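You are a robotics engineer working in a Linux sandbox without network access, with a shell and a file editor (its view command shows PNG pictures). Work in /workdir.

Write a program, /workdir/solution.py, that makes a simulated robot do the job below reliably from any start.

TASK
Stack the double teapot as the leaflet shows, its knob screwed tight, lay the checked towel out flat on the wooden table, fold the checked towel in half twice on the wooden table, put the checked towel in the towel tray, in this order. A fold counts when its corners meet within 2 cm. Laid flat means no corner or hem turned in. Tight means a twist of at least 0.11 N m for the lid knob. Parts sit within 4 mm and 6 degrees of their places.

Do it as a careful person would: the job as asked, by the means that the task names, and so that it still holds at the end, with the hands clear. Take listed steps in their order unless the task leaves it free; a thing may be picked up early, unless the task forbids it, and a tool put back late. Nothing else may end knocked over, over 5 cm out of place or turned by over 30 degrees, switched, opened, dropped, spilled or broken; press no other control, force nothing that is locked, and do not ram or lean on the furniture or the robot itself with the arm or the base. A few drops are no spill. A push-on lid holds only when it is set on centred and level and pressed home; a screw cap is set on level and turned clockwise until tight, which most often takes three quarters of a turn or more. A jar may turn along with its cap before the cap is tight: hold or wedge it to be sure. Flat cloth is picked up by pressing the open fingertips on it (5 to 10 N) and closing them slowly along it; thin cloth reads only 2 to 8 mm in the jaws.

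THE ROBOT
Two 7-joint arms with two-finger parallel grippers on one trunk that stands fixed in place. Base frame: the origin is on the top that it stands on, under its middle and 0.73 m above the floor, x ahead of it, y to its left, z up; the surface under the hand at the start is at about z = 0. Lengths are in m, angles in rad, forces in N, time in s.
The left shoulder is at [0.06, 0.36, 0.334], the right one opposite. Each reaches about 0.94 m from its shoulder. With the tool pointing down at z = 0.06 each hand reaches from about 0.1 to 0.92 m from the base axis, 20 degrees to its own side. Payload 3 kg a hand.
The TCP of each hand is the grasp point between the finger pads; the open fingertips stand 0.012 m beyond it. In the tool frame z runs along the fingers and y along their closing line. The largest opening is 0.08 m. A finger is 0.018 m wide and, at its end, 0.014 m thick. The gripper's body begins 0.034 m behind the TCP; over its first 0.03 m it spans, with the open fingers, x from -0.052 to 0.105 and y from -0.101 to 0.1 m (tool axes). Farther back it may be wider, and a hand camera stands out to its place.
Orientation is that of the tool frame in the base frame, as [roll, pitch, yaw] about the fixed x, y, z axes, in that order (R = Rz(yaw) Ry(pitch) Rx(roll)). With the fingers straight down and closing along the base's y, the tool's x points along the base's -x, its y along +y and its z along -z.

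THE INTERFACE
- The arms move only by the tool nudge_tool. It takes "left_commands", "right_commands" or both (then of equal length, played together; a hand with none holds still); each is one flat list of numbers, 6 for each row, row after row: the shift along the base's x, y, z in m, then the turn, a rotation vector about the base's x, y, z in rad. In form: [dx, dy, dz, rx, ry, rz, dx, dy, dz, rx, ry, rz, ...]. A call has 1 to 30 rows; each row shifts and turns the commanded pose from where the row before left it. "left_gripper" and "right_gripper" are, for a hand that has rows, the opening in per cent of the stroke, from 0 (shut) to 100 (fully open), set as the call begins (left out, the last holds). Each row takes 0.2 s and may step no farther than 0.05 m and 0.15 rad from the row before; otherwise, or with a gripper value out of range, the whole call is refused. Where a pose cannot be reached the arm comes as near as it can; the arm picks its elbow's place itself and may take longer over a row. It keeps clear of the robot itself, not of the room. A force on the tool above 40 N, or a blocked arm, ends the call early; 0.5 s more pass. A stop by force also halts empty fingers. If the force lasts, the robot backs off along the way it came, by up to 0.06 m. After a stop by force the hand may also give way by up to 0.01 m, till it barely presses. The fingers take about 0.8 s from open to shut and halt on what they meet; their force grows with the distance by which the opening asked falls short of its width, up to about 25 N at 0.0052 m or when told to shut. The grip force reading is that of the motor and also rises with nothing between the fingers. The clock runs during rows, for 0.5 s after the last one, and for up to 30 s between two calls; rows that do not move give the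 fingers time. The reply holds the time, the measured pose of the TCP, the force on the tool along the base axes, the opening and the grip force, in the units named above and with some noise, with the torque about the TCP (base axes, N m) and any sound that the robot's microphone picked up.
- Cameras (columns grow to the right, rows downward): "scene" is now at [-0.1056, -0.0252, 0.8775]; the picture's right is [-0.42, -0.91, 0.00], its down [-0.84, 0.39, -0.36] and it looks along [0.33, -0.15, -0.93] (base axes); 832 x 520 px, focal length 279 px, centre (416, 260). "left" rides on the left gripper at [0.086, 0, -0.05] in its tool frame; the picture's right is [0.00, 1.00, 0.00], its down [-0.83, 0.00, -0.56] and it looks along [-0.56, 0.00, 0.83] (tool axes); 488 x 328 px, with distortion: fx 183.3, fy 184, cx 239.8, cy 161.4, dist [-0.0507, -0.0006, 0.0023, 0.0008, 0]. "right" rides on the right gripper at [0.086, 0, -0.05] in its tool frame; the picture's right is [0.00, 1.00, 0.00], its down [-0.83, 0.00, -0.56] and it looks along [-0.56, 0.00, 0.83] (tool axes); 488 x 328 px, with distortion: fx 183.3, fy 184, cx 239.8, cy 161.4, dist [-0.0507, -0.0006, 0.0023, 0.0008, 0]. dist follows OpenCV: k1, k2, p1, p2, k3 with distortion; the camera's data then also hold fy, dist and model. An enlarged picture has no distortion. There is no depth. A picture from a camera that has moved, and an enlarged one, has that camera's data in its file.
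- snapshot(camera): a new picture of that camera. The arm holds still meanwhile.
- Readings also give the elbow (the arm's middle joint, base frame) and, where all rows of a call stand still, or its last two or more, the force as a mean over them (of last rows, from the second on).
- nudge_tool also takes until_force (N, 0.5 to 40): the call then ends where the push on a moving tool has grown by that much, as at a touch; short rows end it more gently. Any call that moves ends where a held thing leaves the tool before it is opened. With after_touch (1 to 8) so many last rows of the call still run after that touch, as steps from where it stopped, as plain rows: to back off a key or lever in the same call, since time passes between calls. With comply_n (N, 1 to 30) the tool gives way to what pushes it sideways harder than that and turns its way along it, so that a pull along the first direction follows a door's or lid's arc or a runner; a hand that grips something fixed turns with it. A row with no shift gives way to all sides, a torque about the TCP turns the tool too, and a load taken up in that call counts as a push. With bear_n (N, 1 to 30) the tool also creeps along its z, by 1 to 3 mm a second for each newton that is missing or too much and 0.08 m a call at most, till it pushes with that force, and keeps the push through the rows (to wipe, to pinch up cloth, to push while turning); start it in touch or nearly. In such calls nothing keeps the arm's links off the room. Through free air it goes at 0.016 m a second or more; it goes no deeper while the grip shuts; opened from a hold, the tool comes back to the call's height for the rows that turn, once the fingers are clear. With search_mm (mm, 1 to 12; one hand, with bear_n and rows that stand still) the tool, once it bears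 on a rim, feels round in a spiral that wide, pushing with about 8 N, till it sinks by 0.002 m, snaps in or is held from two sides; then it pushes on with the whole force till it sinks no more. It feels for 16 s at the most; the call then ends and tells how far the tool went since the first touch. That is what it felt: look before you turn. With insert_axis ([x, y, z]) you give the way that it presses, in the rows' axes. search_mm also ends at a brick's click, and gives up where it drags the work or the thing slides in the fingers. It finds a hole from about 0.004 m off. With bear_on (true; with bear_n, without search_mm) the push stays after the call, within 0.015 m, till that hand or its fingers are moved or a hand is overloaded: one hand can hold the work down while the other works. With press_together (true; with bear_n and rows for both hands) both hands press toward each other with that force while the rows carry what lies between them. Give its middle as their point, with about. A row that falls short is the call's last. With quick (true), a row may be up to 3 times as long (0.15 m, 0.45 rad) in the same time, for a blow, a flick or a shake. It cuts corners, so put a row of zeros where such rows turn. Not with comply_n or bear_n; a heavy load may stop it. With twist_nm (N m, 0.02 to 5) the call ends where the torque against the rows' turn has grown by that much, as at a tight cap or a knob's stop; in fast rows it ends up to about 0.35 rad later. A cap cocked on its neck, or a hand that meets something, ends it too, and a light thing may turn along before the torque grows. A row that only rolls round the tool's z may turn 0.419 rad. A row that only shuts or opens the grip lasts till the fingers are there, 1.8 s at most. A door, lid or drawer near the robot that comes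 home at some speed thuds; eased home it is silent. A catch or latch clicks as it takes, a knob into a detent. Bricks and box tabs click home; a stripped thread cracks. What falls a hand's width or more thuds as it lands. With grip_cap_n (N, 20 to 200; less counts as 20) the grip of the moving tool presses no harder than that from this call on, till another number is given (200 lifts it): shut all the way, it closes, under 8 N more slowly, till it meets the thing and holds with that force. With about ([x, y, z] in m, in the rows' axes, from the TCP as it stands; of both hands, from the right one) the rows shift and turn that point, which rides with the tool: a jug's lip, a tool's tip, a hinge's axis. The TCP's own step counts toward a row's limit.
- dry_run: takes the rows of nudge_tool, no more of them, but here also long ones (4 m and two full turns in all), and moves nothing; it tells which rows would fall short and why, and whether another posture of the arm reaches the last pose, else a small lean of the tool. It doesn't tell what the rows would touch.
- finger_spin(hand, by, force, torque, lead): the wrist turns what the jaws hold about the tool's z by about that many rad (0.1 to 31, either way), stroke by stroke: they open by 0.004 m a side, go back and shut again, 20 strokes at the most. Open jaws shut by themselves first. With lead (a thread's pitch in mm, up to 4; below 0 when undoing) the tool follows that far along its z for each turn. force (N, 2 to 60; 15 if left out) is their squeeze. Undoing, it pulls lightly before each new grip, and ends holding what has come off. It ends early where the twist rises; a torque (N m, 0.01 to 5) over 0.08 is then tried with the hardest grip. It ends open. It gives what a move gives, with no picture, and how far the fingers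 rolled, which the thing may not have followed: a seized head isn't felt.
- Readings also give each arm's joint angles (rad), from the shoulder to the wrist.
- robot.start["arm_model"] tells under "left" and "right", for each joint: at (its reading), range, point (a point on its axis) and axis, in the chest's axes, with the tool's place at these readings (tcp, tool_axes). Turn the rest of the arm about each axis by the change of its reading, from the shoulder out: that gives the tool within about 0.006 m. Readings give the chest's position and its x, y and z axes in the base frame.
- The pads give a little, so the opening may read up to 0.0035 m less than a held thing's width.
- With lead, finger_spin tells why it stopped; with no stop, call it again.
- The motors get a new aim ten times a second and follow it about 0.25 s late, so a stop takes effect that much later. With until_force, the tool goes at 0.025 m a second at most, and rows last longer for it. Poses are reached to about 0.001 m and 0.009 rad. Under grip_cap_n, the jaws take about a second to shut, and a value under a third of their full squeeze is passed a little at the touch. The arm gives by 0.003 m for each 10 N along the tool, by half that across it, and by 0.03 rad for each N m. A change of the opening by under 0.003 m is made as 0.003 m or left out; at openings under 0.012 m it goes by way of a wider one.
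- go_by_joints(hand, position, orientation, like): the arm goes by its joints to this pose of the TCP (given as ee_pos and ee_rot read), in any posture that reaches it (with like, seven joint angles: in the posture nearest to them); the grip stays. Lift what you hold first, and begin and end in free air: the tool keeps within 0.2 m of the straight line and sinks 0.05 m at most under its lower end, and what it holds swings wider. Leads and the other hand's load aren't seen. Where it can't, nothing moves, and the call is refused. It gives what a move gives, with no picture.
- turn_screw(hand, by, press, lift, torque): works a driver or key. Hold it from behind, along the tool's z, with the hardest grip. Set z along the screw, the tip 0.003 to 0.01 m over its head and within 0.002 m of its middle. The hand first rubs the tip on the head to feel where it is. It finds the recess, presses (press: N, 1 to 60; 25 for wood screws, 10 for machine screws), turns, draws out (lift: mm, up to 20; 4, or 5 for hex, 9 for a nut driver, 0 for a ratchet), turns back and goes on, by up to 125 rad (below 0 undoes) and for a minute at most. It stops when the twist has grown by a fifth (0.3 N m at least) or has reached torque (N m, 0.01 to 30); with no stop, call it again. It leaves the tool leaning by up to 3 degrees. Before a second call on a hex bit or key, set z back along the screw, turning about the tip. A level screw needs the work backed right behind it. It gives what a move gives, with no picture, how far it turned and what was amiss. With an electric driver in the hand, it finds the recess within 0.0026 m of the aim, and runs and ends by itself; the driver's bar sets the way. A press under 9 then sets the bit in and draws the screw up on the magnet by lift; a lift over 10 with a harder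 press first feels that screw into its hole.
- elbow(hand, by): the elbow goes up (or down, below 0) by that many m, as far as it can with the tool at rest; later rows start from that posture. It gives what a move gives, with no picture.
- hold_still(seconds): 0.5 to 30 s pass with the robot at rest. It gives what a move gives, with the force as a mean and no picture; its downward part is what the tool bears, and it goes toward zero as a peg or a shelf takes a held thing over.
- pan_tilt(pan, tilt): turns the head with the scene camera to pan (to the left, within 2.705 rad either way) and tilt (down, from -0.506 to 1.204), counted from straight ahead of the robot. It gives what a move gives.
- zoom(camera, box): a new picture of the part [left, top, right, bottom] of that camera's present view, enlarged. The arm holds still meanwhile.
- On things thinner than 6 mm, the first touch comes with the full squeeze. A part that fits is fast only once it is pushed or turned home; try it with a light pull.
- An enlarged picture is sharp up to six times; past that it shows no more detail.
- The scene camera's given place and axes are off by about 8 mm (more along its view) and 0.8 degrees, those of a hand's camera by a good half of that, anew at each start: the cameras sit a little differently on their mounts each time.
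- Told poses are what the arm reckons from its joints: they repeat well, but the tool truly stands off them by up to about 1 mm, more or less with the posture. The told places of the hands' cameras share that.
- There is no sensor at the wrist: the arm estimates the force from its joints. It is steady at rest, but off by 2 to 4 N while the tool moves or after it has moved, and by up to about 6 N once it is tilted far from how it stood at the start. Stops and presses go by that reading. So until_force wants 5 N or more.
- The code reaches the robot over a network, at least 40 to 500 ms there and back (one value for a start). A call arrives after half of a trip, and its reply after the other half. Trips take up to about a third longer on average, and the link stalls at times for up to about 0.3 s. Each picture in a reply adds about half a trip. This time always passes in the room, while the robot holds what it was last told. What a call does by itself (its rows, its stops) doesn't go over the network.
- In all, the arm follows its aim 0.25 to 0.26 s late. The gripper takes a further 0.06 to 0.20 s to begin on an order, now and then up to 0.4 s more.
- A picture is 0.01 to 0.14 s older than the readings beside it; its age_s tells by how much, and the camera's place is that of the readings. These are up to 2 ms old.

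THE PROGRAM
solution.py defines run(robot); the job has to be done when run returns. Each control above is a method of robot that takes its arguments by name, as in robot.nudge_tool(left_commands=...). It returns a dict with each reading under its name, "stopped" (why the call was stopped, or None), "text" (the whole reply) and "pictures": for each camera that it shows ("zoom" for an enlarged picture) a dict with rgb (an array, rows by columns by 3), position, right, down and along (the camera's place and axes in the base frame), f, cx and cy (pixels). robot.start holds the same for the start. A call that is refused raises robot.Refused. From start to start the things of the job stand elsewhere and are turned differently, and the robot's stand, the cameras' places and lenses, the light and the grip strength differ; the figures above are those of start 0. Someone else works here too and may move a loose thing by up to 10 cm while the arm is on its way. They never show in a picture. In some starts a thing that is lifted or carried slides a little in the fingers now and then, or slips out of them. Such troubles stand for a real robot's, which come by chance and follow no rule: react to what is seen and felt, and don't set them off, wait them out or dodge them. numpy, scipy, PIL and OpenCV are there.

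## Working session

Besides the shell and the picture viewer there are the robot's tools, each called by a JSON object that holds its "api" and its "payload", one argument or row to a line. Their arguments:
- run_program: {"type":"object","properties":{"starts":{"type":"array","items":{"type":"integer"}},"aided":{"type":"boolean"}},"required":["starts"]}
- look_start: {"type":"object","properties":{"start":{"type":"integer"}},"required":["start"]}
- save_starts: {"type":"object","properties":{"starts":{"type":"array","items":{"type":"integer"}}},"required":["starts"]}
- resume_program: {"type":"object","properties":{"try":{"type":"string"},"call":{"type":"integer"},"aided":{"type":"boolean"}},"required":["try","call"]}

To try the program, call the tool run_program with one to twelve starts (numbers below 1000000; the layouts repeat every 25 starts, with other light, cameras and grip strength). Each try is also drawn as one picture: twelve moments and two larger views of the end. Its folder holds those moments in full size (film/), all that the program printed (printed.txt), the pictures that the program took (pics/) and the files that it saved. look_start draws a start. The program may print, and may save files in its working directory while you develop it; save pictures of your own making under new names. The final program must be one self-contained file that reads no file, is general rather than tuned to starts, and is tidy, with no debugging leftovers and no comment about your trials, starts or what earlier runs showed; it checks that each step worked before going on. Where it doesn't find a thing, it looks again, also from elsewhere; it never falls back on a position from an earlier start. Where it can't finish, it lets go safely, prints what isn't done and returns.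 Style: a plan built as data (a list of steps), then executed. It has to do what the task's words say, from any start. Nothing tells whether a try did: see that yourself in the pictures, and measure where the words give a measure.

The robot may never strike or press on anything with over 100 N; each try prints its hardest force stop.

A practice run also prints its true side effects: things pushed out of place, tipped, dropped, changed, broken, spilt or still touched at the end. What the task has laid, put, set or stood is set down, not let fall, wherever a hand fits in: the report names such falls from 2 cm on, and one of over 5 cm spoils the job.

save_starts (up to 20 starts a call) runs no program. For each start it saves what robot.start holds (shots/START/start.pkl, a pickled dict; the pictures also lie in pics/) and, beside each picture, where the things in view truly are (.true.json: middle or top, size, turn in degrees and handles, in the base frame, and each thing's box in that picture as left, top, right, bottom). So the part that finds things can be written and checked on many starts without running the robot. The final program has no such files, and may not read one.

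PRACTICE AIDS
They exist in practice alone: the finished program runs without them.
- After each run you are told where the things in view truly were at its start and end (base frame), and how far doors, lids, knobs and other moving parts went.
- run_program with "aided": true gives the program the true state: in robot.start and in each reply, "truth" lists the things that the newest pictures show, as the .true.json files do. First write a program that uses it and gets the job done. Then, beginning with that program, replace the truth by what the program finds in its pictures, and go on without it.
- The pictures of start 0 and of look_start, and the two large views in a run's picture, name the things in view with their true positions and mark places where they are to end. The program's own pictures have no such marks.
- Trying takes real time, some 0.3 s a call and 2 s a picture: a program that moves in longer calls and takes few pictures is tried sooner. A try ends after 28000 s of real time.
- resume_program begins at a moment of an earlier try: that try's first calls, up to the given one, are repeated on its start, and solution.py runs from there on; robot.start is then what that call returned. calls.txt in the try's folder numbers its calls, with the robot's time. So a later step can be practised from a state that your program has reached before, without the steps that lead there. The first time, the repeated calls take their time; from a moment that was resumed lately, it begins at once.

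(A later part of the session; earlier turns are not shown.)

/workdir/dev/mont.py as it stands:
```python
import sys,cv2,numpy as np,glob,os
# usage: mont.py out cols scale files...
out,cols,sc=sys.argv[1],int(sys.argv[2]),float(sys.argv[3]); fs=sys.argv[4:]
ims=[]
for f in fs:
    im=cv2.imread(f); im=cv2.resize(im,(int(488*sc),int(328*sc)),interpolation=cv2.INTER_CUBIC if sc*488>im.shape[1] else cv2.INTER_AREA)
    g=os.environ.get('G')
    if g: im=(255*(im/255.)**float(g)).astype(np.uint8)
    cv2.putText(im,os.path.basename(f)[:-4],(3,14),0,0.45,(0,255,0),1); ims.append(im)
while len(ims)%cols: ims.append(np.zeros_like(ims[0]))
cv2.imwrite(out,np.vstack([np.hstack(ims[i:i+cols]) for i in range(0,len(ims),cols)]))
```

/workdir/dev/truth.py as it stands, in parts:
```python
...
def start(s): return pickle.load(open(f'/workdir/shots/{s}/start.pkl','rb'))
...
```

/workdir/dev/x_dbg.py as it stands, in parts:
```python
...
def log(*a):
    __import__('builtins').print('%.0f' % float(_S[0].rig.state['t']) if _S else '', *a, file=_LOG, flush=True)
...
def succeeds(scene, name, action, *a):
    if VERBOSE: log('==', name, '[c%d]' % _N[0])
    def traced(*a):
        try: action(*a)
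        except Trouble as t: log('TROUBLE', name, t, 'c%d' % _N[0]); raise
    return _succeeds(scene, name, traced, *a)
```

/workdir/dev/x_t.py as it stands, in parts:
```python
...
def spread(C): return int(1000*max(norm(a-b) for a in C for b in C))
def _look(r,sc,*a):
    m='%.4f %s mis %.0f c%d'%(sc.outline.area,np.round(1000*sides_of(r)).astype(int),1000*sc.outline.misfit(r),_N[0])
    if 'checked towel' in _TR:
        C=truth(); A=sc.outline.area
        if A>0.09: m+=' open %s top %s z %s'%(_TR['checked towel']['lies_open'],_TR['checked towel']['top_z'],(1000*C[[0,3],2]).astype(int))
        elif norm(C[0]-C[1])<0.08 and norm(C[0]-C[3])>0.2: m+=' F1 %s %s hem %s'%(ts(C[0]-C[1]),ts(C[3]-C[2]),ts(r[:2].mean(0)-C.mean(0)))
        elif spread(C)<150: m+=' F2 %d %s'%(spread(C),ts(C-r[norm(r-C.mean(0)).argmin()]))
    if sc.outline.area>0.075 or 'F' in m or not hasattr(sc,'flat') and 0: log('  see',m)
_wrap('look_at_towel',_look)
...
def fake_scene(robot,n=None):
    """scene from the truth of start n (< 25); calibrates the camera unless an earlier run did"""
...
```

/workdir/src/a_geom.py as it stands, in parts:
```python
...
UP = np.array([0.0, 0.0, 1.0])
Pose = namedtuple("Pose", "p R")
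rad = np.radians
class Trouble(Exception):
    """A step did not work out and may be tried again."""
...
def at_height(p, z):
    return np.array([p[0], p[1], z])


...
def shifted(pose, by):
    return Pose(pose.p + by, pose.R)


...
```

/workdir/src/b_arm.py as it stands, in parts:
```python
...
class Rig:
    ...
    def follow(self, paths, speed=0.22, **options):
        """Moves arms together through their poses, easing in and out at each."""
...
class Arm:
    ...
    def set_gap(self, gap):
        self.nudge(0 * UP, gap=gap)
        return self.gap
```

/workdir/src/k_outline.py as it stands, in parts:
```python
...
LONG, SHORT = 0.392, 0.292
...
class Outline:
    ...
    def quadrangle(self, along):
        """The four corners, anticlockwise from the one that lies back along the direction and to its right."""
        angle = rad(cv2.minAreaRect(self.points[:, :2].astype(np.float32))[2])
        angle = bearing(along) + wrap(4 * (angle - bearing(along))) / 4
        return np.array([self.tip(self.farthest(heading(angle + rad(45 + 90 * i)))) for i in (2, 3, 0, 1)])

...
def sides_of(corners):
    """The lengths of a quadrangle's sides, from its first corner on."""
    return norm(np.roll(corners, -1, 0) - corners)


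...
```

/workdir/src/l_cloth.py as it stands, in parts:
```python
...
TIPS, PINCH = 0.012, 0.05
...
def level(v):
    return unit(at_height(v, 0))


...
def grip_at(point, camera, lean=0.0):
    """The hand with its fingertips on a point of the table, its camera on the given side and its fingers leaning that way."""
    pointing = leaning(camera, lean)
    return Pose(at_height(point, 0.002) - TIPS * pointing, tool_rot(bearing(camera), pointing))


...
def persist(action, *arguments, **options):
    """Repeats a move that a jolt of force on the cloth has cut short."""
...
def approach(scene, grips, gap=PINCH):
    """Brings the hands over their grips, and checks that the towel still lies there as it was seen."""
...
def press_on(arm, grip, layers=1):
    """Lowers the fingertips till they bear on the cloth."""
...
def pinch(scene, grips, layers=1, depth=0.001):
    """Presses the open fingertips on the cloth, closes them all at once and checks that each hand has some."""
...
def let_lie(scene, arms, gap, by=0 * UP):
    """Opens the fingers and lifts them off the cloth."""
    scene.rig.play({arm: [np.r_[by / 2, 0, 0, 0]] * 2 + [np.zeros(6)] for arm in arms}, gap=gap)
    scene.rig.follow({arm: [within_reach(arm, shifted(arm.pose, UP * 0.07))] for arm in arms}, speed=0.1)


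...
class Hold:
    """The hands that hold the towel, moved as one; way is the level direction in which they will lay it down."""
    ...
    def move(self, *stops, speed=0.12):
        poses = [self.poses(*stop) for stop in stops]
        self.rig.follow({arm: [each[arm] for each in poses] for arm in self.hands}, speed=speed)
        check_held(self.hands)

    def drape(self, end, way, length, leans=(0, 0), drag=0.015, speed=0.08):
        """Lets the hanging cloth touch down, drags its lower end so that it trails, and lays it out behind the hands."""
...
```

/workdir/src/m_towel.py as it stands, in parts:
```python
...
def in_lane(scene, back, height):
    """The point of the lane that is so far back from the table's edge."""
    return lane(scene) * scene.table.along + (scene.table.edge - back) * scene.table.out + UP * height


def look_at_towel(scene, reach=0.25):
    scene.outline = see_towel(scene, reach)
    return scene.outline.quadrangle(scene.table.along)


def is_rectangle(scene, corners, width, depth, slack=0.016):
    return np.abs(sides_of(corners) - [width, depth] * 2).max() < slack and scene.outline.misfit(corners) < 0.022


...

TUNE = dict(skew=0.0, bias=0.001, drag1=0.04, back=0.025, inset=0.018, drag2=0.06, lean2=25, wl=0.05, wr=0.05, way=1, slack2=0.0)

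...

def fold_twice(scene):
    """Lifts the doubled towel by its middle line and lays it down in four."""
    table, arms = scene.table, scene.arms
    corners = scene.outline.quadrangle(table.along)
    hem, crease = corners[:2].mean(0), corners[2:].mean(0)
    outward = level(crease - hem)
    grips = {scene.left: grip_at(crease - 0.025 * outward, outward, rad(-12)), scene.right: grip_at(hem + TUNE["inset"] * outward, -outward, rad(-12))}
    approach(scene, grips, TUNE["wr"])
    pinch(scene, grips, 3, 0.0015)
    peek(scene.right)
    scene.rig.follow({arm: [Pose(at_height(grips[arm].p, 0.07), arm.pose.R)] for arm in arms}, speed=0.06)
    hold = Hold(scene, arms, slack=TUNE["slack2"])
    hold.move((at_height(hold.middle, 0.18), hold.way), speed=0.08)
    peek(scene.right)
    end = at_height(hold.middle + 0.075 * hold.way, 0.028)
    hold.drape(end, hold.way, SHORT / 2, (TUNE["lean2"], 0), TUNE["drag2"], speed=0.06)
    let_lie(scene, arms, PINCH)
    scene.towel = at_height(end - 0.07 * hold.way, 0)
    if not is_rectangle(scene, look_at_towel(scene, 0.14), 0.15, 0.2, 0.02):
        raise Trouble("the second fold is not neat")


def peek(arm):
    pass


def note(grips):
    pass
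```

{"api": "run_program", "payload": {
  "starts": [0,17,19,22,3,7],
  "aided": true
}}

```text
start 0: the program ran to its end; ended at 138 s after 62 calls; force stops 0; side effects: none; picture: runs/048_start0/film.png
truly, at the start (base frame, m): enamel kettle middle [0.559, -0.315, 0.06], turned 45.0 degrees; enamel teapot middle [0.643, -0.446, 0.05], turned 45.0 degrees; tea strainer middle [0.757, -0.478, 0.028], turned 127.0 degrees; teapot lid middle [0.852, -0.378, 0.02], turned 0.0 degrees; knob collar middle [0.612, -0.112, 0.004], turned 166.0 degrees; lid knob middle [0.751, -0.333, 0.02], turned -158.0 degrees; checked towel middle [0.356, -0.076, 0.01], its own corners [[0.54, -0.034, 0.001], [0.321, 0.109, 0.019], [0.355, -0.083, 0.014], [0.387, -0.279, 0.002]], 59% lying open; wooden table top [0.265, -0.251, 0.0], turned 135.0 degrees; towel tray top [0.182, 0.142, 0.004], turned 123.0 degrees; teapot leaflet middle [0.471, -0.629, 0.133], turned 139.0 degrees; drying board middle [0.622, -0.339, 0.005], turned 135.0 degrees
truly, at the end (base frame, m): enamel kettle middle [0.559, -0.315, 0.06], turned 45.0 degrees; enamel teapot middle [0.643, -0.446, 0.05], turned 45.0 degrees; tea strainer middle [0.757, -0.478, 0.028], turned 127.0 degrees; teapot lid middle [0.852, -0.378, 0.02], turned 0.0 degrees; knob collar middle [0.612, -0.112, 0.004], turned 166.0 degrees; lid knob middle [0.751, -0.333, 0.02], turned -158.0 degrees; checked towel middle [0.446, -0.03, 0.01], its own corners [[0.318, -0.006, 0.005], [0.318, -0.081, 0.001], [0.339, -0.072, 0.001], [0.493, -0.025, 0.002]], 33% lying open; wooden table top [0.265, -0.251, 0.0], turned 135.0 degrees; towel tray top [0.182, 0.142, 0.004], turned 123.0 degrees

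start 17: the program ran to its end; ended at 125 s after 59 calls; force stops 1, the hardest at 40 N; side effects: none; picture: runs/048_start17/film.png
truly, at the start (base frame, m): enamel kettle middle [0.559, -0.315, 0.06], turned 45.0 degrees; enamel teapot middle [0.643, -0.446, 0.05], turned 45.0 degrees; tea strainer middle [0.81, -0.436, 0.028], turned 46.0 degrees; teapot lid middle [0.711, -0.206, 0.03], turned -113.0 degrees; knob collar middle [0.843, -0.371, 0.004], turned -67.0 degrees; lid knob middle [0.615, -0.077, 0.01], turned 43.0 degrees; checked towel middle [0.365, -0.117, 0.01], its own corners [[0.553, -0.107, 0.001], [0.354, 0.083, 0.001], [0.363, -0.124, 0.013], [0.361, -0.322, 0.002]], 59% lying open; wooden table top [0.265, -0.251, 0.0], turned 135.0 degrees; towel tray top [0.168, 0.143, 0.004], turned 126.0 degrees; teapot leaflet middle [0.456, -0.652, 0.133], turned 125.0 degrees; drying board middle [0.622, -0.339, 0.005], turned 135.0 degrees
truly, at the end (base frame, m): enamel kettle middle [0.559, -0.315, 0.06], turned 45.0 degrees; enamel teapot middle [0.643, -0.446, 0.05], turned 45.0 degrees; tea strainer middle [0.81, -0.436, 0.028], turned 46.0 degrees; teapot lid middle [0.711, -0.206, 0.03], turned -113.0 degrees; knob collar middle [0.843, -0.371, 0.004], turned -67.0 degrees; lid knob middle [0.615, -0.077, 0.01], turned 43.0 degrees; checked towel middle [0.424, -0.037, 0.016], its own corners [[0.281, 0.017, 0.004], [0.335, -0.045, 0.005], [0.335, -0.034, 0.007], [0.494, -0.089, 0.004]], 28% lying open; wooden table top [0.265, -0.251, 0.0], turned 135.0 degrees; towel tray top [0.168, 0.143, 0.004], turned 126.0 degrees; towel tray middle [0.168, 0.143, 0.015], turned 126.0 degrees

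start 19: the program ran to its end; ended at 120 s after 50 calls; force stops 0; side effects: check towel is still touched; picture: runs/048_start19/film.png
truly, at the start (base frame, m): enamel kettle middle [0.598, -0.35, 0.06], turned 46.0 degrees; enamel teapot middle [0.751, -0.515, 0.047], turned -179.0 degrees; tea strainer middle [0.875, -0.355, 0.038], turned -76.0 degrees; teapot lid middle [0.755, -0.302, 0.03], turned 136.0 degrees; knob collar middle [0.527, -0.145, 0.004], turned 67.0 degrees; lid knob middle [0.586, -0.122, 0.01], turned 48.0 degrees; checked towel middle [0.331, -0.089, 0.01], its own corners [[0.519, -0.092, 0.001], [0.334, 0.111, 0.001], [0.328, -0.097, 0.013], [0.313, -0.294, 0.002]], 59% lying open; wooden table top [0.265, -0.251, 0.0], turned 135.0 degrees; towel tray top [0.151, 0.179, 0.004], turned 141.0 degrees; drying board middle [0.663, -0.372, 0.005], turned 136.0 degrees; teapot leaflet middle [0.48, -0.653, 0.133], turned 128.0 degrees
truly, at the end (base frame, m): enamel kettle middle [0.598, -0.35, 0.06], turned 46.0 degrees; enamel teapot middle [0.751, -0.515, 0.047], turned -179.0 degrees; tea strainer middle [0.875, -0.355, 0.038], turned -76.0 degrees; teapot lid middle [0.755, -0.302, 0.03], turned 136.0 degrees; knob collar middle [0.49, -0.182, 0.004], turned 60.0 degrees; lid knob middle [0.588, -0.123, 0.01], turned 46.0 degrees; checked towel middle [0.381, -0.104, 0.002], its own corners [[0.414, 0.136, 0.009], [0.144, -0.122, 0.001], [0.335, -0.345, 0.001], [0.613, -0.065, 0.001]], 98% lying open; wooden table top [0.265, -0.251, 0.0], turned 135.0 degrees; towel tray top [0.151, 0.179, 0.004], turned 141.0 degrees; towel tray middle [0.151, 0.179, 0.015], turned 141.0 degrees; drying board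 middle [0.663, -0.372, 0.005], turned 136.0 degrees

start 22: the program ran to its end; ended at 155 s after 76 calls; force stops 2, the hardest at 40 N; side effects: none; picture: runs/048_start22/film.png
truly, at the start (base frame, m): enamel kettle middle [0.57, -0.386, 0.06], turned 46.0 degrees; enamel teapot middle [0.658, -0.515, 0.05], turned 46.0 degrees; tea strainer middle [0.864, -0.374, 0.028], turned 30.0 degrees; teapot lid middle [0.727, -0.338, 0.03], turned 136.0 degrees; knob collar middle [0.816, -0.602, 0.004], turned 1.0 degrees; lid knob middle [0.605, -0.183, 0.01], turned 104.0 degrees; checked towel middle [0.352, -0.211, 0.01], its own corners [[0.537, -0.18, 0.001], [0.318, -0.013, 0.001], [0.351, -0.219, 0.013], [0.37, -0.415, 0.002]], 60% lying open; wooden table top [0.265, -0.322, 0.0], turned 135.0 degrees; towel tray top [0.175, 0.12, 0.004], turned 137.0 degrees; teapot leaflet middle [0.481, -0.71, 0.133], turned 143.0 degrees
truly, at the end (base frame, m): enamel kettle middle [0.57, -0.386, 0.06], turned 46.0 degrees; enamel teapot middle [0.658, -0.515, 0.05], turned 46.0 degrees; tea strainer middle [0.864, -0.374, 0.028], turned 30.0 degrees; teapot lid middle [0.727, -0.338, 0.03], turned 136.0 degrees; knob collar middle [0.816, -0.602, 0.004], turned 1.0 degrees; lid knob middle [0.605, -0.183, 0.01], turned 104.0 degrees; checked towel middle [0.423, -0.104, 0.018], its own corners [[0.283, -0.039, 0.007], [0.323, -0.143, 0.001], [0.331, -0.115, 0.009], [0.486, -0.171, 0.001]], 27% lying open; wooden table top [0.265, -0.322, 0.0], turned 135.0 degrees; towel tray top [0.175, 0.12, 0.004], turned 137.0 degrees

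start 3: the program ran to its end; ended at 177 s after 72 calls; force stops 0; side effects: none; picture: runs/048_start3/film.png
truly, at the start (base frame, m): enamel kettle middle [0.605, -0.349, 0.06], turned 44.0 degrees; enamel teapot middle [0.751, -0.553, 0.04], turned -140.0 degrees; tea strainer middle [0.862, -0.429, 0.028], turned 155.0 degrees; teapot lid middle [0.804, -0.262, 0.026], turned -2.0 degrees; knob collar middle [0.852, -0.325, 0.011], turned -171.0 degrees; lid knob middle [0.54, -0.245, 0.01], turned -37.0 degrees; checked towel middle [0.377, -0.12, 0.01], its own corners [[0.563, -0.093, 0.001], [0.346, 0.078, 0.001], [0.375, -0.127, 0.012], [0.392, -0.325, 0.002]], 60% lying open; wooden table top [0.301, -0.286, 0.0], turned 135.0 degrees; towel tray top [0.204, 0.082, 0.004], turned 136.0 degrees; teapot leaflet middle [0.462, -0.656, 0.133], turned 127.0 degrees
truly, at the end (base frame, m): enamel kettle middle [0.605, -0.349, 0.06], turned 44.0 degrees; enamel teapot middle [0.751, -0.553, 0.04], turned -140.0 degrees; tea strainer middle [0.862, -0.429, 0.028], turned 155.0 degrees; teapot lid middle [0.804, -0.262, 0.026], turned -2.0 degrees; knob collar middle [0.852, -0.325, 0.011], turned -171.0 degrees; lid knob middle [0.542, -0.248, 0.01], turned -35.0 degrees; checked towel middle [0.475, -0.102, 0.005], its own corners [[0.345, -0.134, 0.002], [0.356, -0.136, 0.004], [0.377, -0.127, 0.001], [0.369, -0.1, 0.001]], 28% lying open; wooden table top [0.301, -0.286, 0.0], turned 135.0 degrees; towel tray top [0.204, 0.082, 0.004], turned 136.0 degrees; towel tray middle [0.204, 0.082, 0.015], turned 136.0 degrees

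start 7: the program ran to its end; ended at 62 s after 32 calls; force stops 0; side effects: none; picture: runs/048_start7/film.png
truly, at the start (base frame, m): enamel kettle middle [0.559, -0.315, 0.06], turned 45.0 degrees; enamel teapot middle [0.687, -0.496, 0.048], turned -45.0 degrees; tea strainer middle [0.789, -0.452, 0.028], turned -60.0 degrees; teapot lid middle [0.733, -0.237, 0.03], turned 41.0 degrees; knob collar middle [0.534, -0.108, 0.004], turned -45.0 degrees; lid knob middle [0.559, -0.172, 0.01], turned 62.0 degrees; checked towel middle [0.38, -0.057, 0.01], its own corners [[0.567, -0.04, 0.001], [0.365, 0.138, 0.014], [0.378, -0.066, 0.013], [0.383, -0.262, 0.002]], 60% lying open; wooden table top [0.265, -0.251, 0.0], turned 135.0 degrees; towel tray top [0.191, 0.112, 0.004], turned 135.0 degrees; teapot leaflet middle [0.475, -0.657, 0.133], turned 127.0 degrees; drying board middle [0.622, -0.339, 0.005], turned 135.0 degrees
truly, at the end (base frame, m): enamel kettle middle [0.559, -0.315, 0.06], turned 45.0 degrees; enamel teapot middle [0.687, -0.496, 0.048], turned -45.0 degrees; tea strainer middle [0.789, -0.452, 0.028], turned -60.0 degrees; teapot lid middle [0.733, -0.237, 0.03], turned 41.0 degrees; knob collar middle [0.534, -0.108, 0.004], turned -45.0 degrees; lid knob middle [0.559, -0.172, 0.01], turned 62.0 degrees; checked towel middle [0.413, -0.038, 0.007], its own corners [[0.62, -0.063, 0.001], [0.353, 0.104, 0.001], [0.398, -0.026, 0.008], [0.456, -0.258, 0.002]], 66% lying open; wooden table top [0.265, -0.251, 0.0], turned 135.0 degrees; towel tray top [0.191, 0.112, 0.004], turned 135.0 degrees; towel tray middle [0.191, 0.112, 0.015], turned 135.0 degrees
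```

```bash
cd /workdir && ./lg 048 130
```

```text
-- 048_start0
27   pinch l 2.8 (F2 t-0.02) r 2.6 (F2 t0.09)
51   see 0.1126 [292 388 300 387] mis 15 c21 open 1.0 top 0.014 z [1 4]
71   pinch l 3.0 (F3 t0.02) r 2.8 (F5 t-0.03)
91   see 0.0599 [300 201 343 198] mis 34 c39 F1 [-9,-1,-1] [-6,6,0] hem [2,-2,-2]
91 TROUBLE fold1 the first fold is not neat c39
112   pinch l 2.4 (F4 t0.31) r 2.8 (F4 t0.09)
138 TROUBLE fold2 the second fold is not neat c62
-- 048_start17
23    spike in row 1 (right hand 11
27   pinch l 2.6 (F2 t-0.32) r 2.6 (F1 t0.61)
53   see 0.1137 [291 397 302 391] mis 15 c22 open 1.0 top 0.011 z [1 1]
74   pinch l 2.9 (F5 t-0.09) r 2.9 (F4 t0.09)
95   see 0.0600 [302 209 305 198] mis 9 c40 F1 [-11,-1,-2] [-9,9,0] hem [3,-4,-3]
106   pinch r 2.2 (F6 t-0.02)
109   hang [[-157,-70,-175],[-21,-42,-164],[-20,-57,-167],[132,-68,-170]]
-- 048_start19
28   pinch l 3.4 (F2 t-0.09) r 2.5 (F5 t0.20)
53   see 0.1112 [274 389 293 352] mis 25 c21 open 0.96 top 0.02 z [9 1]
53 TROUBLE lay the towel does not lie flat c21
56   see 0.1112 [273 390 293 354] mis 25 c24 open 0.96 top 0.02 z [9 1]
78   pinch l 3.0 (F2 t-0.09) r 2.6 (F4 t0.26)
102   see 0.1130 [293 392 289 381] mis 28 c42 open 0.98 top 0.019 z [9 1]
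102 TROUBLE lay the towel does not lie flat c42
120 TROUBLE fold1 the fingers met something above the towel c50
-- 048_start22
23    spike in row 1 (right hand 11
25 TROUBLE lay the towel is not between the fingers c13
54    spike in row 1 (right hand 28
56   pinch l 2.4 (F3 t0.03) r 2.7 (F2 t0.21)
82   see 0.1143 [292 396 289 391] mis 17 c39 open 1.0 top 0.015 z [ 1 15]
104   pinch l 2.7 (F3 t-0.09) r 2.7 (F6 t0.32)
124   see 0.0601 [308 204 306 200] mis 9 c57 F1 [-12,-2,-3] [-9,13,-9] hem [3,-3,-5]
137   pinch r 2.4 (F7 t0.02)
140   hang [[-157,-78,-174],[-26,-72,-158],[-12,-83,-161],[130,-68,-180]]
-- 048_start3
54   pinch l 3.1 (F1 t-0.02) r 2.7 (F5 t0.02)
80   see 0.1134 [293 389 299 388] mis 18 c33 open 0.99 top 0.014 z [1 1]
104   pinch l 2.7 (F2 t-0.09) r 3.1 (F5 t0.09)
126   see 0.0597 [305 203 304 198] mis 8 c51 F1 [-12,-1,-2] [-11,6,1] hem [2,-3,-2]
149   pinch l 2.0 (F3 t-0.20) r 4.3 (F5 t-0.03)
176   see 0.0317 [146 206 151 197] mis 22 c72 F2 41 [[-1,0,2],[9,7,4],[17,28,1],[-8,41,1]]
176 TROUBLE fold2 the second fold is not neat c72
-- 048_start7
46   pinch l 2.3 (F3 t0.09) r 2.1 (F4 t0.09)
49    call 25  ['left hand the arm can: row 8 (row 8: the arm would meet the other arm; short by 0.009 m and 0.0 rad)'] [0.5127, -
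49 TROUBLE lay the left arm falls short c25
55    call 29  ['left hand  the arm can: row 1 (row 1: the arm would meet the other arm; short by 0.01 m and 0.0 rad)'] [0.5124, -
55 TROUBLE back off the left arm falls short c29
61   see 0.0767 [236 253 305 267] mis 43 c32
61 TROUBLE lay no short side of the towel lies open c32
```

```bash
cd /workdir
python - <<'E'
p='/workdir/src/m_towel.py'; s=open(p).read()
a=s.index('def fold_twice'); b=s.index('def peek(')
s=s[:a]+'''def fold_twice(scene):
    """Lifts the doubled towel by its middle line, first at the crease so that both layers arch, and lays it down in four."""
    table, arms = scene.table, scene.arms
    corners = scene.outline.quadrangle(table.along)
    hem, crease = corners[:2].mean(0) + TUNE["aside"] * table.along, corners[2:].mean(0)
    if TUNE["crease"] is not None:
        crease = TUNE["crease"](hem, crease)
    outward = level(crease - hem)
    lean = rad(-TUNE["lean"])
    grips = {scene.left: grip_at(crease - TUNE["in_l"] * outward, outward, lean), scene.right: grip_at(hem + TUNE["inset"] * outward, -outward, lean)}
    approach(scene, grips, TUNE["wl"])
    peek(scene.right)
    scene.right.set_gap(TUNE["wr"])
    press_on(scene.right, grips[scene.right], 3)
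    pinch(scene, {scene.left: grips[scene.left]}, 3, 0.0015)
    persist(scene.left.go, shifted(grips[scene.left], UP * TUNE["lift"]), speed=0.06)
    peek(scene.right)
    pinch(scene, {scene.right: grips[scene.right]}, 3, 0.0015)
    peek(scene.right)
    scene.rig.follow({arm: [Pose(at_height(grips[arm].p, 0.07), grips[arm].R)] for arm in arms}, speed=0.06)
    hold = Hold(scene, arms, slack=TUNE["slack2"])
    hold.move((at_height(hold.middle, 0.18), hold.way), speed=0.08)
    peek(scene.right)
    end = at_height(hold.middle + 0.075 * hold.way, 0.028)
    hold.drape(end, hold.way, SHORT / 2 - 0.01, (TUNE["lean2"], 0), TUNE["drag2"], speed=0.06)
    let_lie(scene, arms, PINCH)
    scene.towel = at_height(end - 0.07 * hold.way, 0)
    if not is_rectangle(scene, look_at_towel(scene, 0.14), 0.15, 0.2, 0.02):
        raise Trouble("the second fold is not neat")


'''+s[b:]
s=s.replace("back=0.025, inset=0.018, drag2=0.06, lean2=25, wl=0.05, wr=0.05, way=1, slack2=0.0","inset=0.018, in_l=0.025, drag2=0.06, lean2=25, wl=0.07, wr=0.07, lean=12, lift=0.035, aside=-0.002, slack2=0.0, crease=None")
open(p,'w').write(s)
p='/workdir/dev/x_t.py'; s=open(p).read()
s=s.replace("    if sc.outline.area>0.075 or 'F' in m or not hasattr(sc,'flat') and 0: log('  see',m)","    if sc.outline.area>0.075 or 'F' in m or sc.outline.area<0.05: log('  see',m)")
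s=s.replace("elif spread(C)<150:","elif spread(C)<250:")
s+='''
def resumed(robot):
    n={95:17,126:3,91:0,124:22}[int(round(robot.start['t']))]; sc=fake_scene(robot,n); sc.towel=in_lane(sc,0.13,0); look_at_towel(sc,0.19); return sc
'''
open(p,'w').write(s)
E
cat > dev/x_e.py <<'E'
def run(robot):
    sc=resumed(robot)
    TUNE.update({17:dict(),3:dict(inset=0.04),0:dict(wr=0.05),22:dict(inset=0.04,wr=0.05)}[sc.n])
    TUNE['crease']=lambda hem,crease: crease if abs(sides_of(sc.outline.quadrangle(sc.table.along))[2]-0.303)<0.01 else sc.outline.quadrangle(sc.table.along)[3]+0.151*sc.table.along
    succeeds(sc,'fold2',fold_twice)
E
./mx; grep -h "^40 \|^51 \|^39 \|^57 " runs/048_start{17,3,0,22}/calls.txt | tr '\n' ';'
```

```text
39 95.0 s nudge_tool;40 95.2 s zoom;51 109.5 s zoom;57 122.8 s nudge_tool;39 95.8 s nudge_tool;40 96.8 s nudge_tool;51 126.2 s zoom;57 140.9 s nudge_tool;39 91.2 s zoom;40 93.5 s nudge_tool;51 115.7 s nudge_tool;57 129.7 s nudge_tool;39 82.0 s zoom;40 85.4 s nudge_tool;51 112.9 s nudge_tool;57 123.9 s zoom;
```

{"api": "resume_program", "payload": {
  "try": "048_start17",
  "call": 40,
  "aided": true
}}

```text
start 17: the program ran to its end; ended at 150 s after 32 calls; force stops 1, the hardest at 40 N; side effects: none; picture: runs/049_start17/film.png
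truly, at the start (base frame, m): enamel kettle middle [0.559, -0.315, 0.06], turned 45.0 degrees; enamel teapot middle [0.643, -0.446, 0.05], turned 45.0 degrees; tea strainer middle [0.81, -0.436, 0.028], turned 46.0 degrees; teapot lid middle [0.711, -0.206, 0.03], turned -113.0 degrees; knob collar middle [0.843, -0.371, 0.004], turned -67.0 degrees; lid knob middle [0.615, -0.077, 0.01], turned 43.0 degrees; checked towel middle [0.365, -0.117, 0.01], its own corners [[0.553, -0.107, 0.001], [0.354, 0.083, 0.001], [0.363, -0.124, 0.013], [0.361, -0.322, 0.002]], 59% lying open; wooden table top [0.265, -0.251, 0.0], turned 135.0 degrees; towel tray top [0.168, 0.143, 0.004], turned 126.0 degrees; teapot leaflet middle [0.456, -0.652, 0.133], turned 125.0 degrees; drying board middle [0.622, -0.339, 0.005], turned 135.0 degrees
truly, at the end (base frame, m): enamel kettle middle [0.559, -0.315, 0.06], turned 45.0 degrees; enamel teapot middle [0.643, -0.446, 0.05], turned 45.0 degrees; tea strainer middle [0.81, -0.436, 0.028], turned 46.0 degrees; teapot lid middle [0.711, -0.206, 0.03], turned -113.0 degrees; knob collar middle [0.843, -0.371, 0.004], turned -67.0 degrees; lid knob middle [0.615, -0.077, 0.01], turned 43.0 degrees; checked towel middle [0.453, -0.072, 0.006], its own corners [[0.323, -0.091, 0.002], [0.334, -0.098, 0.004], [0.359, -0.117, 0.001], [0.349, -0.065, 0.001]], 28% lying open; wooden table top [0.265, -0.251, 0.0], turned 135.0 degrees; towel tray top [0.168, 0.143, 0.004], turned 126.0 degrees; towel tray middle [0.168, 0.143, 0.015], turned 126.0 degrees
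```

{"api": "resume_program", "payload": {
  "try": "048_start3",
  "call": 51,
  "aided": true
}}

```text
start 3: the program ran to its end; ended at 185 s after 32 calls; force stops 0; side effects: none; picture: runs/050_start3/film.png
truly, at the start (base frame, m): enamel kettle middle [0.605, -0.349, 0.06], turned 44.0 degrees; enamel teapot middle [0.751, -0.553, 0.04], turned -140.0 degrees; tea strainer middle [0.862, -0.429, 0.028], turned 155.0 degrees; teapot lid middle [0.804, -0.262, 0.026], turned -2.0 degrees; knob collar middle [0.852, -0.325, 0.011], turned -171.0 degrees; lid knob middle [0.54, -0.245, 0.01], turned -37.0 degrees; checked towel middle [0.377, -0.12, 0.01], its own corners [[0.563, -0.093, 0.001], [0.346, 0.078, 0.001], [0.375, -0.127, 0.012], [0.392, -0.325, 0.002]], 60% lying open; wooden table top [0.301, -0.286, 0.0], turned 135.0 degrees; towel tray top [0.204, 0.082, 0.004], turned 136.0 degrees; teapot leaflet middle [0.462, -0.656, 0.133], turned 127.0 degrees
truly, at the end (base frame, m): enamel kettle middle [0.605, -0.349, 0.06], turned 44.0 degrees; enamel teapot middle [0.751, -0.553, 0.04], turned -140.0 degrees; tea strainer middle [0.862, -0.429, 0.028], turned 155.0 degrees; teapot lid middle [0.804, -0.262, 0.026], turned -2.0 degrees; knob collar middle [0.852, -0.325, 0.011], turned -171.0 degrees; lid knob middle [0.542, -0.248, 0.01], turned -35.0 degrees; checked towel middle [0.493, -0.109, 0.005], its own corners [[0.364, -0.126, 0.003], [0.374, -0.133, 0.005], [0.385, -0.128, 0.001], [0.389, -0.109, 0.002]], 27% lying open; wooden table top [0.301, -0.286, 0.0], turned 135.0 degrees; towel tray top [0.204, 0.082, 0.004], turned 136.0 degrees; towel tray middle [0.204, 0.082, 0.015], turned 136.0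 degrees
```

{"api": "resume_program", "payload": {
  "try": "048_start0",
  "call": 39,
  "aided": true
}}

```text
start 0: the program ran to its end; ended at 145 s after 32 calls; force stops 0; side effects: none; picture: runs/051_start0/film.png
truly, at the start (base frame, m): enamel kettle middle [0.559, -0.315, 0.06], turned 45.0 degrees; enamel teapot middle [0.643, -0.446, 0.05], turned 45.0 degrees; tea strainer middle [0.757, -0.478, 0.028], turned 127.0 degrees; teapot lid middle [0.852, -0.378, 0.02], turned 0.0 degrees; knob collar middle [0.612, -0.112, 0.004], turned 166.0 degrees; lid knob middle [0.751, -0.333, 0.02], turned -158.0 degrees; checked towel middle [0.356, -0.076, 0.01], its own corners [[0.54, -0.034, 0.001], [0.321, 0.109, 0.019], [0.355, -0.083, 0.014], [0.387, -0.279, 0.002]], 59% lying open; wooden table top [0.265, -0.251, 0.0], turned 135.0 degrees; towel tray top [0.182, 0.142, 0.004], turned 123.0 degrees; teapot leaflet middle [0.471, -0.629, 0.133], turned 139.0 degrees; drying board middle [0.622, -0.339, 0.005], turned 135.0 degrees
truly, at the end (base frame, m): enamel kettle middle [0.559, -0.315, 0.06], turned 45.0 degrees; enamel teapot middle [0.643, -0.446, 0.05], turned 45.0 degrees; tea strainer middle [0.757, -0.478, 0.028], turned 127.0 degrees; teapot lid middle [0.852, -0.378, 0.02], turned 0.0 degrees; knob collar middle [0.612, -0.112, 0.004], turned 166.0 degrees; lid knob middle [0.751, -0.333, 0.02], turned -158.0 degrees; checked towel middle [0.448, -0.063, 0.006], its own corners [[0.317, -0.07, 0.002], [0.327, -0.079, 0.005], [0.344, -0.075, 0.001], [0.339, -0.053, 0.001]], 27% lying open; wooden table top [0.265, -0.251, 0.0], turned 135.0 degrees; towel tray top [0.182, 0.142, 0.004], turned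 123.0 degrees; towel tray middle [0.182, 0.142, 0.015], turned 123.0 degrees
```

```bash
cd /workdir && for r in 049 050 051; do ./lg $r 130; done
```

```text
-- 049_start17
97   see 0.0600 [302 210 307 199] mis 9 c3 F1 [-11,-1,-2] [-9,9,0] hem [2,-4,-3]
117   pinch l 3.6 (F6 t0.20)
125   pinch r 4.6 (F7 t0.03)
149   see 0.0318 [150 208 149 190] mis 25 c32 F2 52 [[-1,-2,2],[12,1,4],[43,5,1],[-1,35,1]]
149 TROUBLE fold2 the second fold is not neat c32
-- 050_start3
128   see 0.0596 [303 203 303 198] mis 8 c3 F1 [-12,-1,-2] [-11,6,1] hem [3,-3,-2]
150   pinch l 5.1 (F3 t-0.03)
158   pinch r 4.3 (F5 t-0.20)
185   see 0.0306 [154 201 135 215] mis 15 c32 F2 30 [[-3,0,3],[9,2,5],[13,13,1],[3,30,2]]
-- 051_start0
93   see 0.0596 [300 202 308 200] mis 8 c3 F1 [-9,-1,-1] [-6,6,0] hem [2,-2,-2]
112   pinch l 8.4 (F4 t0.09)
122   pinch r 4.4 (F6 t-0.09)
145   see 0.0315 [159 194 153 204] mis 10 c32 F2 28 [[-2,-1,2],[12,0,5],[21,14,1],[2,26,1]]
```

```bash
cd /workdir
f=""; for r in 049_start17 050_start3 051_start0; do f="$f $(ls runs/$r/pics/*zoom.png | tail -5)"; done; G=0.7 python dev/mont.py pics/m0.png 5 0.52 $f
```

```text
(no output)
```

View /workdir/pics/m0.png

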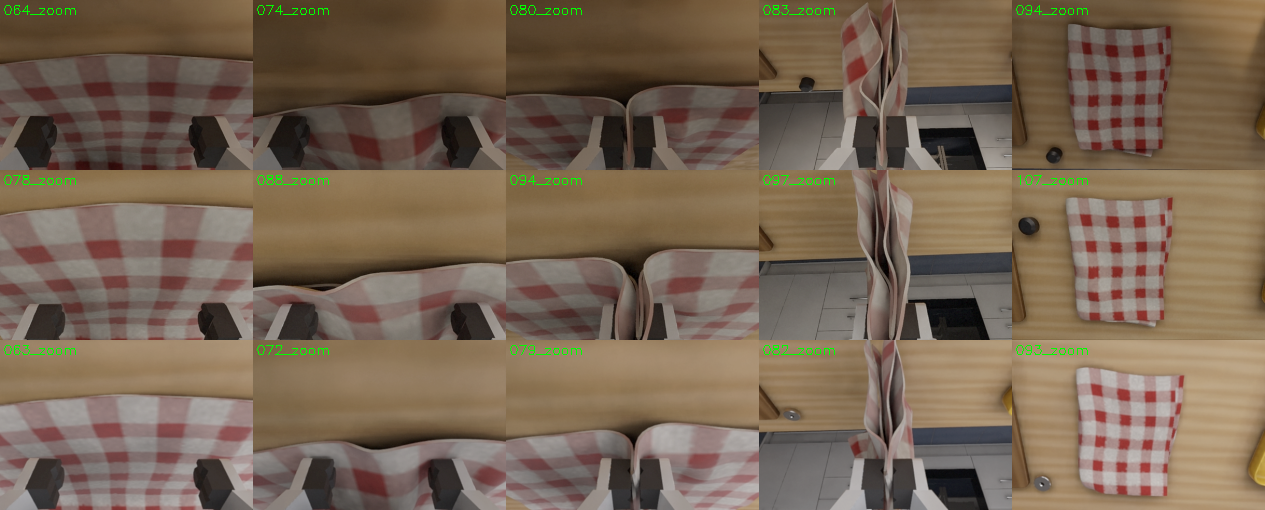

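```bash
cd /workdir; ls; wc -l src/*.py; cat src/l_cloth.py
```

```text
__pycache__
dev
lg
mk
mx
pics
runs
shots
solution.py
src
start0
tab.txt
   99 src/a_geom.py
  142 src/b_arm.py
  155 src/c_view.py
   90 src/d_shapes.py
  177 src/e_fit.py
   56 src/f_table.py
   85 src/g_scene.py
  162 src/h_survey.py
  179 src/i_grasp.py
  154 src/j_teapot.py
  108 src/k_outline.py
  121 src/l_cloth.py
  150 src/m_towel.py
   56 src/z_plan.py
 1734 total
# ---------------------------------------------------------------- handling cloth

TIPS, PINCH = 0.012, 0.05
CLOTH_GAP = 0.0012


def level(v):
    return unit(at_height(v, 0))


def leaning(direction, angle):
    return np.sin(angle) * direction - np.cos(angle) * UP


def grip_at(point, camera, lean=0.0):
    """The hand with its fingertips on a point of the table, its camera on the given side and its fingers leaning that way."""
    pointing = leaning(camera, lean)
    return Pose(at_height(point, 0.002) - TIPS * pointing, tool_rot(bearing(camera), pointing))


def workable(scene, arm, grip, points):
    poses = [grip, within_reach(arm, shifted(grip, UP * 0.05))]
    return arm.reaches(grip) and all(scene.room(arm, pose, PINCH, points) > 0.008 for pose in poses)


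def persist(action, *arguments, **options):
    """Repeats a move that a jolt of force on the cloth has cut short."""
    for _ in range(2):
        try:
            return action(*arguments, **options)
        except Trouble:
            continue
    return action(*arguments, **options)


def approach(scene, grips, gap=PINCH):
    """Brings the hands over their grips, and checks that the towel still lies there as it was seen."""
    for arm in sorted(grips, key=lambda arm: arm is scene.left):
        scene.travel(arm, within_reach(arm, shifted(grips[arm], UP * 0.05)), gap=gap)
    if not scene.outline.still_lies(scene.right, grips[scene.right].p):
        raise Trouble("the towel is no longer where it was")
    scene.rig.follow({arm: [shifted(grip, UP * 0.025)] for arm, grip in grips.items()})


def press_on(arm, grip, layers=1):
    """Lowers the fingertips till they bear on the cloth."""
    def lower(force):
        drop = arm.pose.p[2] - grip.p[2] + 0.007
        arm.nudge(-UP * drop, int(drop / 0.003) + 1, until_force=force)

    for force in (5, 6, 7):
        persist(lower, force)
        if arm.pose.p[2] < grip.p[2] + 0.002 + 0.002 * layers:
            return
    raise Trouble("the fingers met something above the towel")


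def pinch(scene, grips, layers=1, depth=0.001):
    """Presses the open fingertips on the cloth, closes them all at once and checks that each hand has some."""
    for arm, grip in grips.items():
        press_on(arm, grip, layers)
    persist(scene.rig.play, {arm: [np.r_[-UP * depth, 0, 0, 0]] for arm in grips})
    note(grips)
    persist(scene.rig.play, {arm: [np.zeros(6)] for arm in grips}, gap=0)
    scene.rig.play({arm: [np.r_[UP * 0.006, 0, 0, 0]] * 2 for arm in grips})
    check_held(grips)


def check_held(arms):
    if any(arm.gap < CLOTH_GAP for arm in arms):
        raise Trouble("the towel is not between the fingers")


def let_lie(scene, arms, gap, by=0 * UP):
    """Opens the fingers and lifts them off the cloth."""
    scene.rig.play({arm: [np.r_[by / 2, 0, 0, 0]] * 2 + [np.zeros(6)] for arm in arms}, gap=gap)
    scene.rig.follow({arm: [within_reach(arm, shifted(arm.pose, UP * 0.07))] for arm in arms}, speed=0.1)


def slide(scene, arm, grip, goal, gap=PINCH):
    """Slides the uppermost cloth under the fingertips."""
    scene.travel(arm, shifted(grip, UP * 0.03), gap=gap)
    press_on(arm, grip, 2)
    persist(arm.go, Pose(at_height(goal.p, arm.pose.p[2] - 0.0005), goal.R), speed=0.04)
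    arm.go(within_reach(arm, shifted(arm.pose, UP * 0.04)), speed=0.1)


class Hold:
    """The hands that hold the towel, moved as one; way is the level direction in which they will lay it down."""

    def __init__(self, scene, arms, way=None, slack=0.0):
        self.rig, self.middle = scene.rig, np.mean([arm.pose.p for arm in arms], axis=0)
        self.way = np.cross(UP, level(arms[1].pose.p - arms[0].pose.p)) if way is None else way
        frame = inverse(self.frame(self.middle, self.way, 0))
        self.hands = {arm: compose(frame, shifted(arm.pose, slack / 2 * unit(self.middle - arm.pose.p))) for arm in arms}

    @staticmethod
    def frame(middle, way, lean):
        return Pose(middle, turned(bearing(way)) @ turn([0, rad(lean), 0]))

    def poses(self, middle, way, lean=0):
        """The hands' poses; with a lean, in degrees, their fingers trail behind."""
        return {arm: compose(self.frame(middle, way, lean), own) for arm, own in self.hands.items()}

    def reaches(self, *stop):
        return all(arm.reaches(pose) for arm, pose in self.poses(*stop).items())

    def move(self, *stops, speed=0.12):
        poses = [self.poses(*stop) for stop in stops]
        self.rig.follow({arm: [each[arm] for each in poses] for arm in self.hands}, speed=speed)
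        check_held(self.hands)

    def drape(self, end, way, length, leans=(0, 0), drag=0.015, speed=0.08):
        """Lets the hanging cloth touch down, drags its lower end so that it trails, and lays it out behind the hands."""
        top = at_height(end - (length + drag) * way, length + 0.02)
        lean = next((lean for lean in range(leans[0], 70, 10) if self.reaches(top, way, lean)), leans[0])
        self.move((top, way, lean))
        self.move((top + (drag + 0.03) * way - 0.05 * UP, way, lean), (end - 0.02 * way + UP * 0.015, way, leans[1]), speed=speed)
        self.move((end, way, leans[1]), speed=0.05)
```

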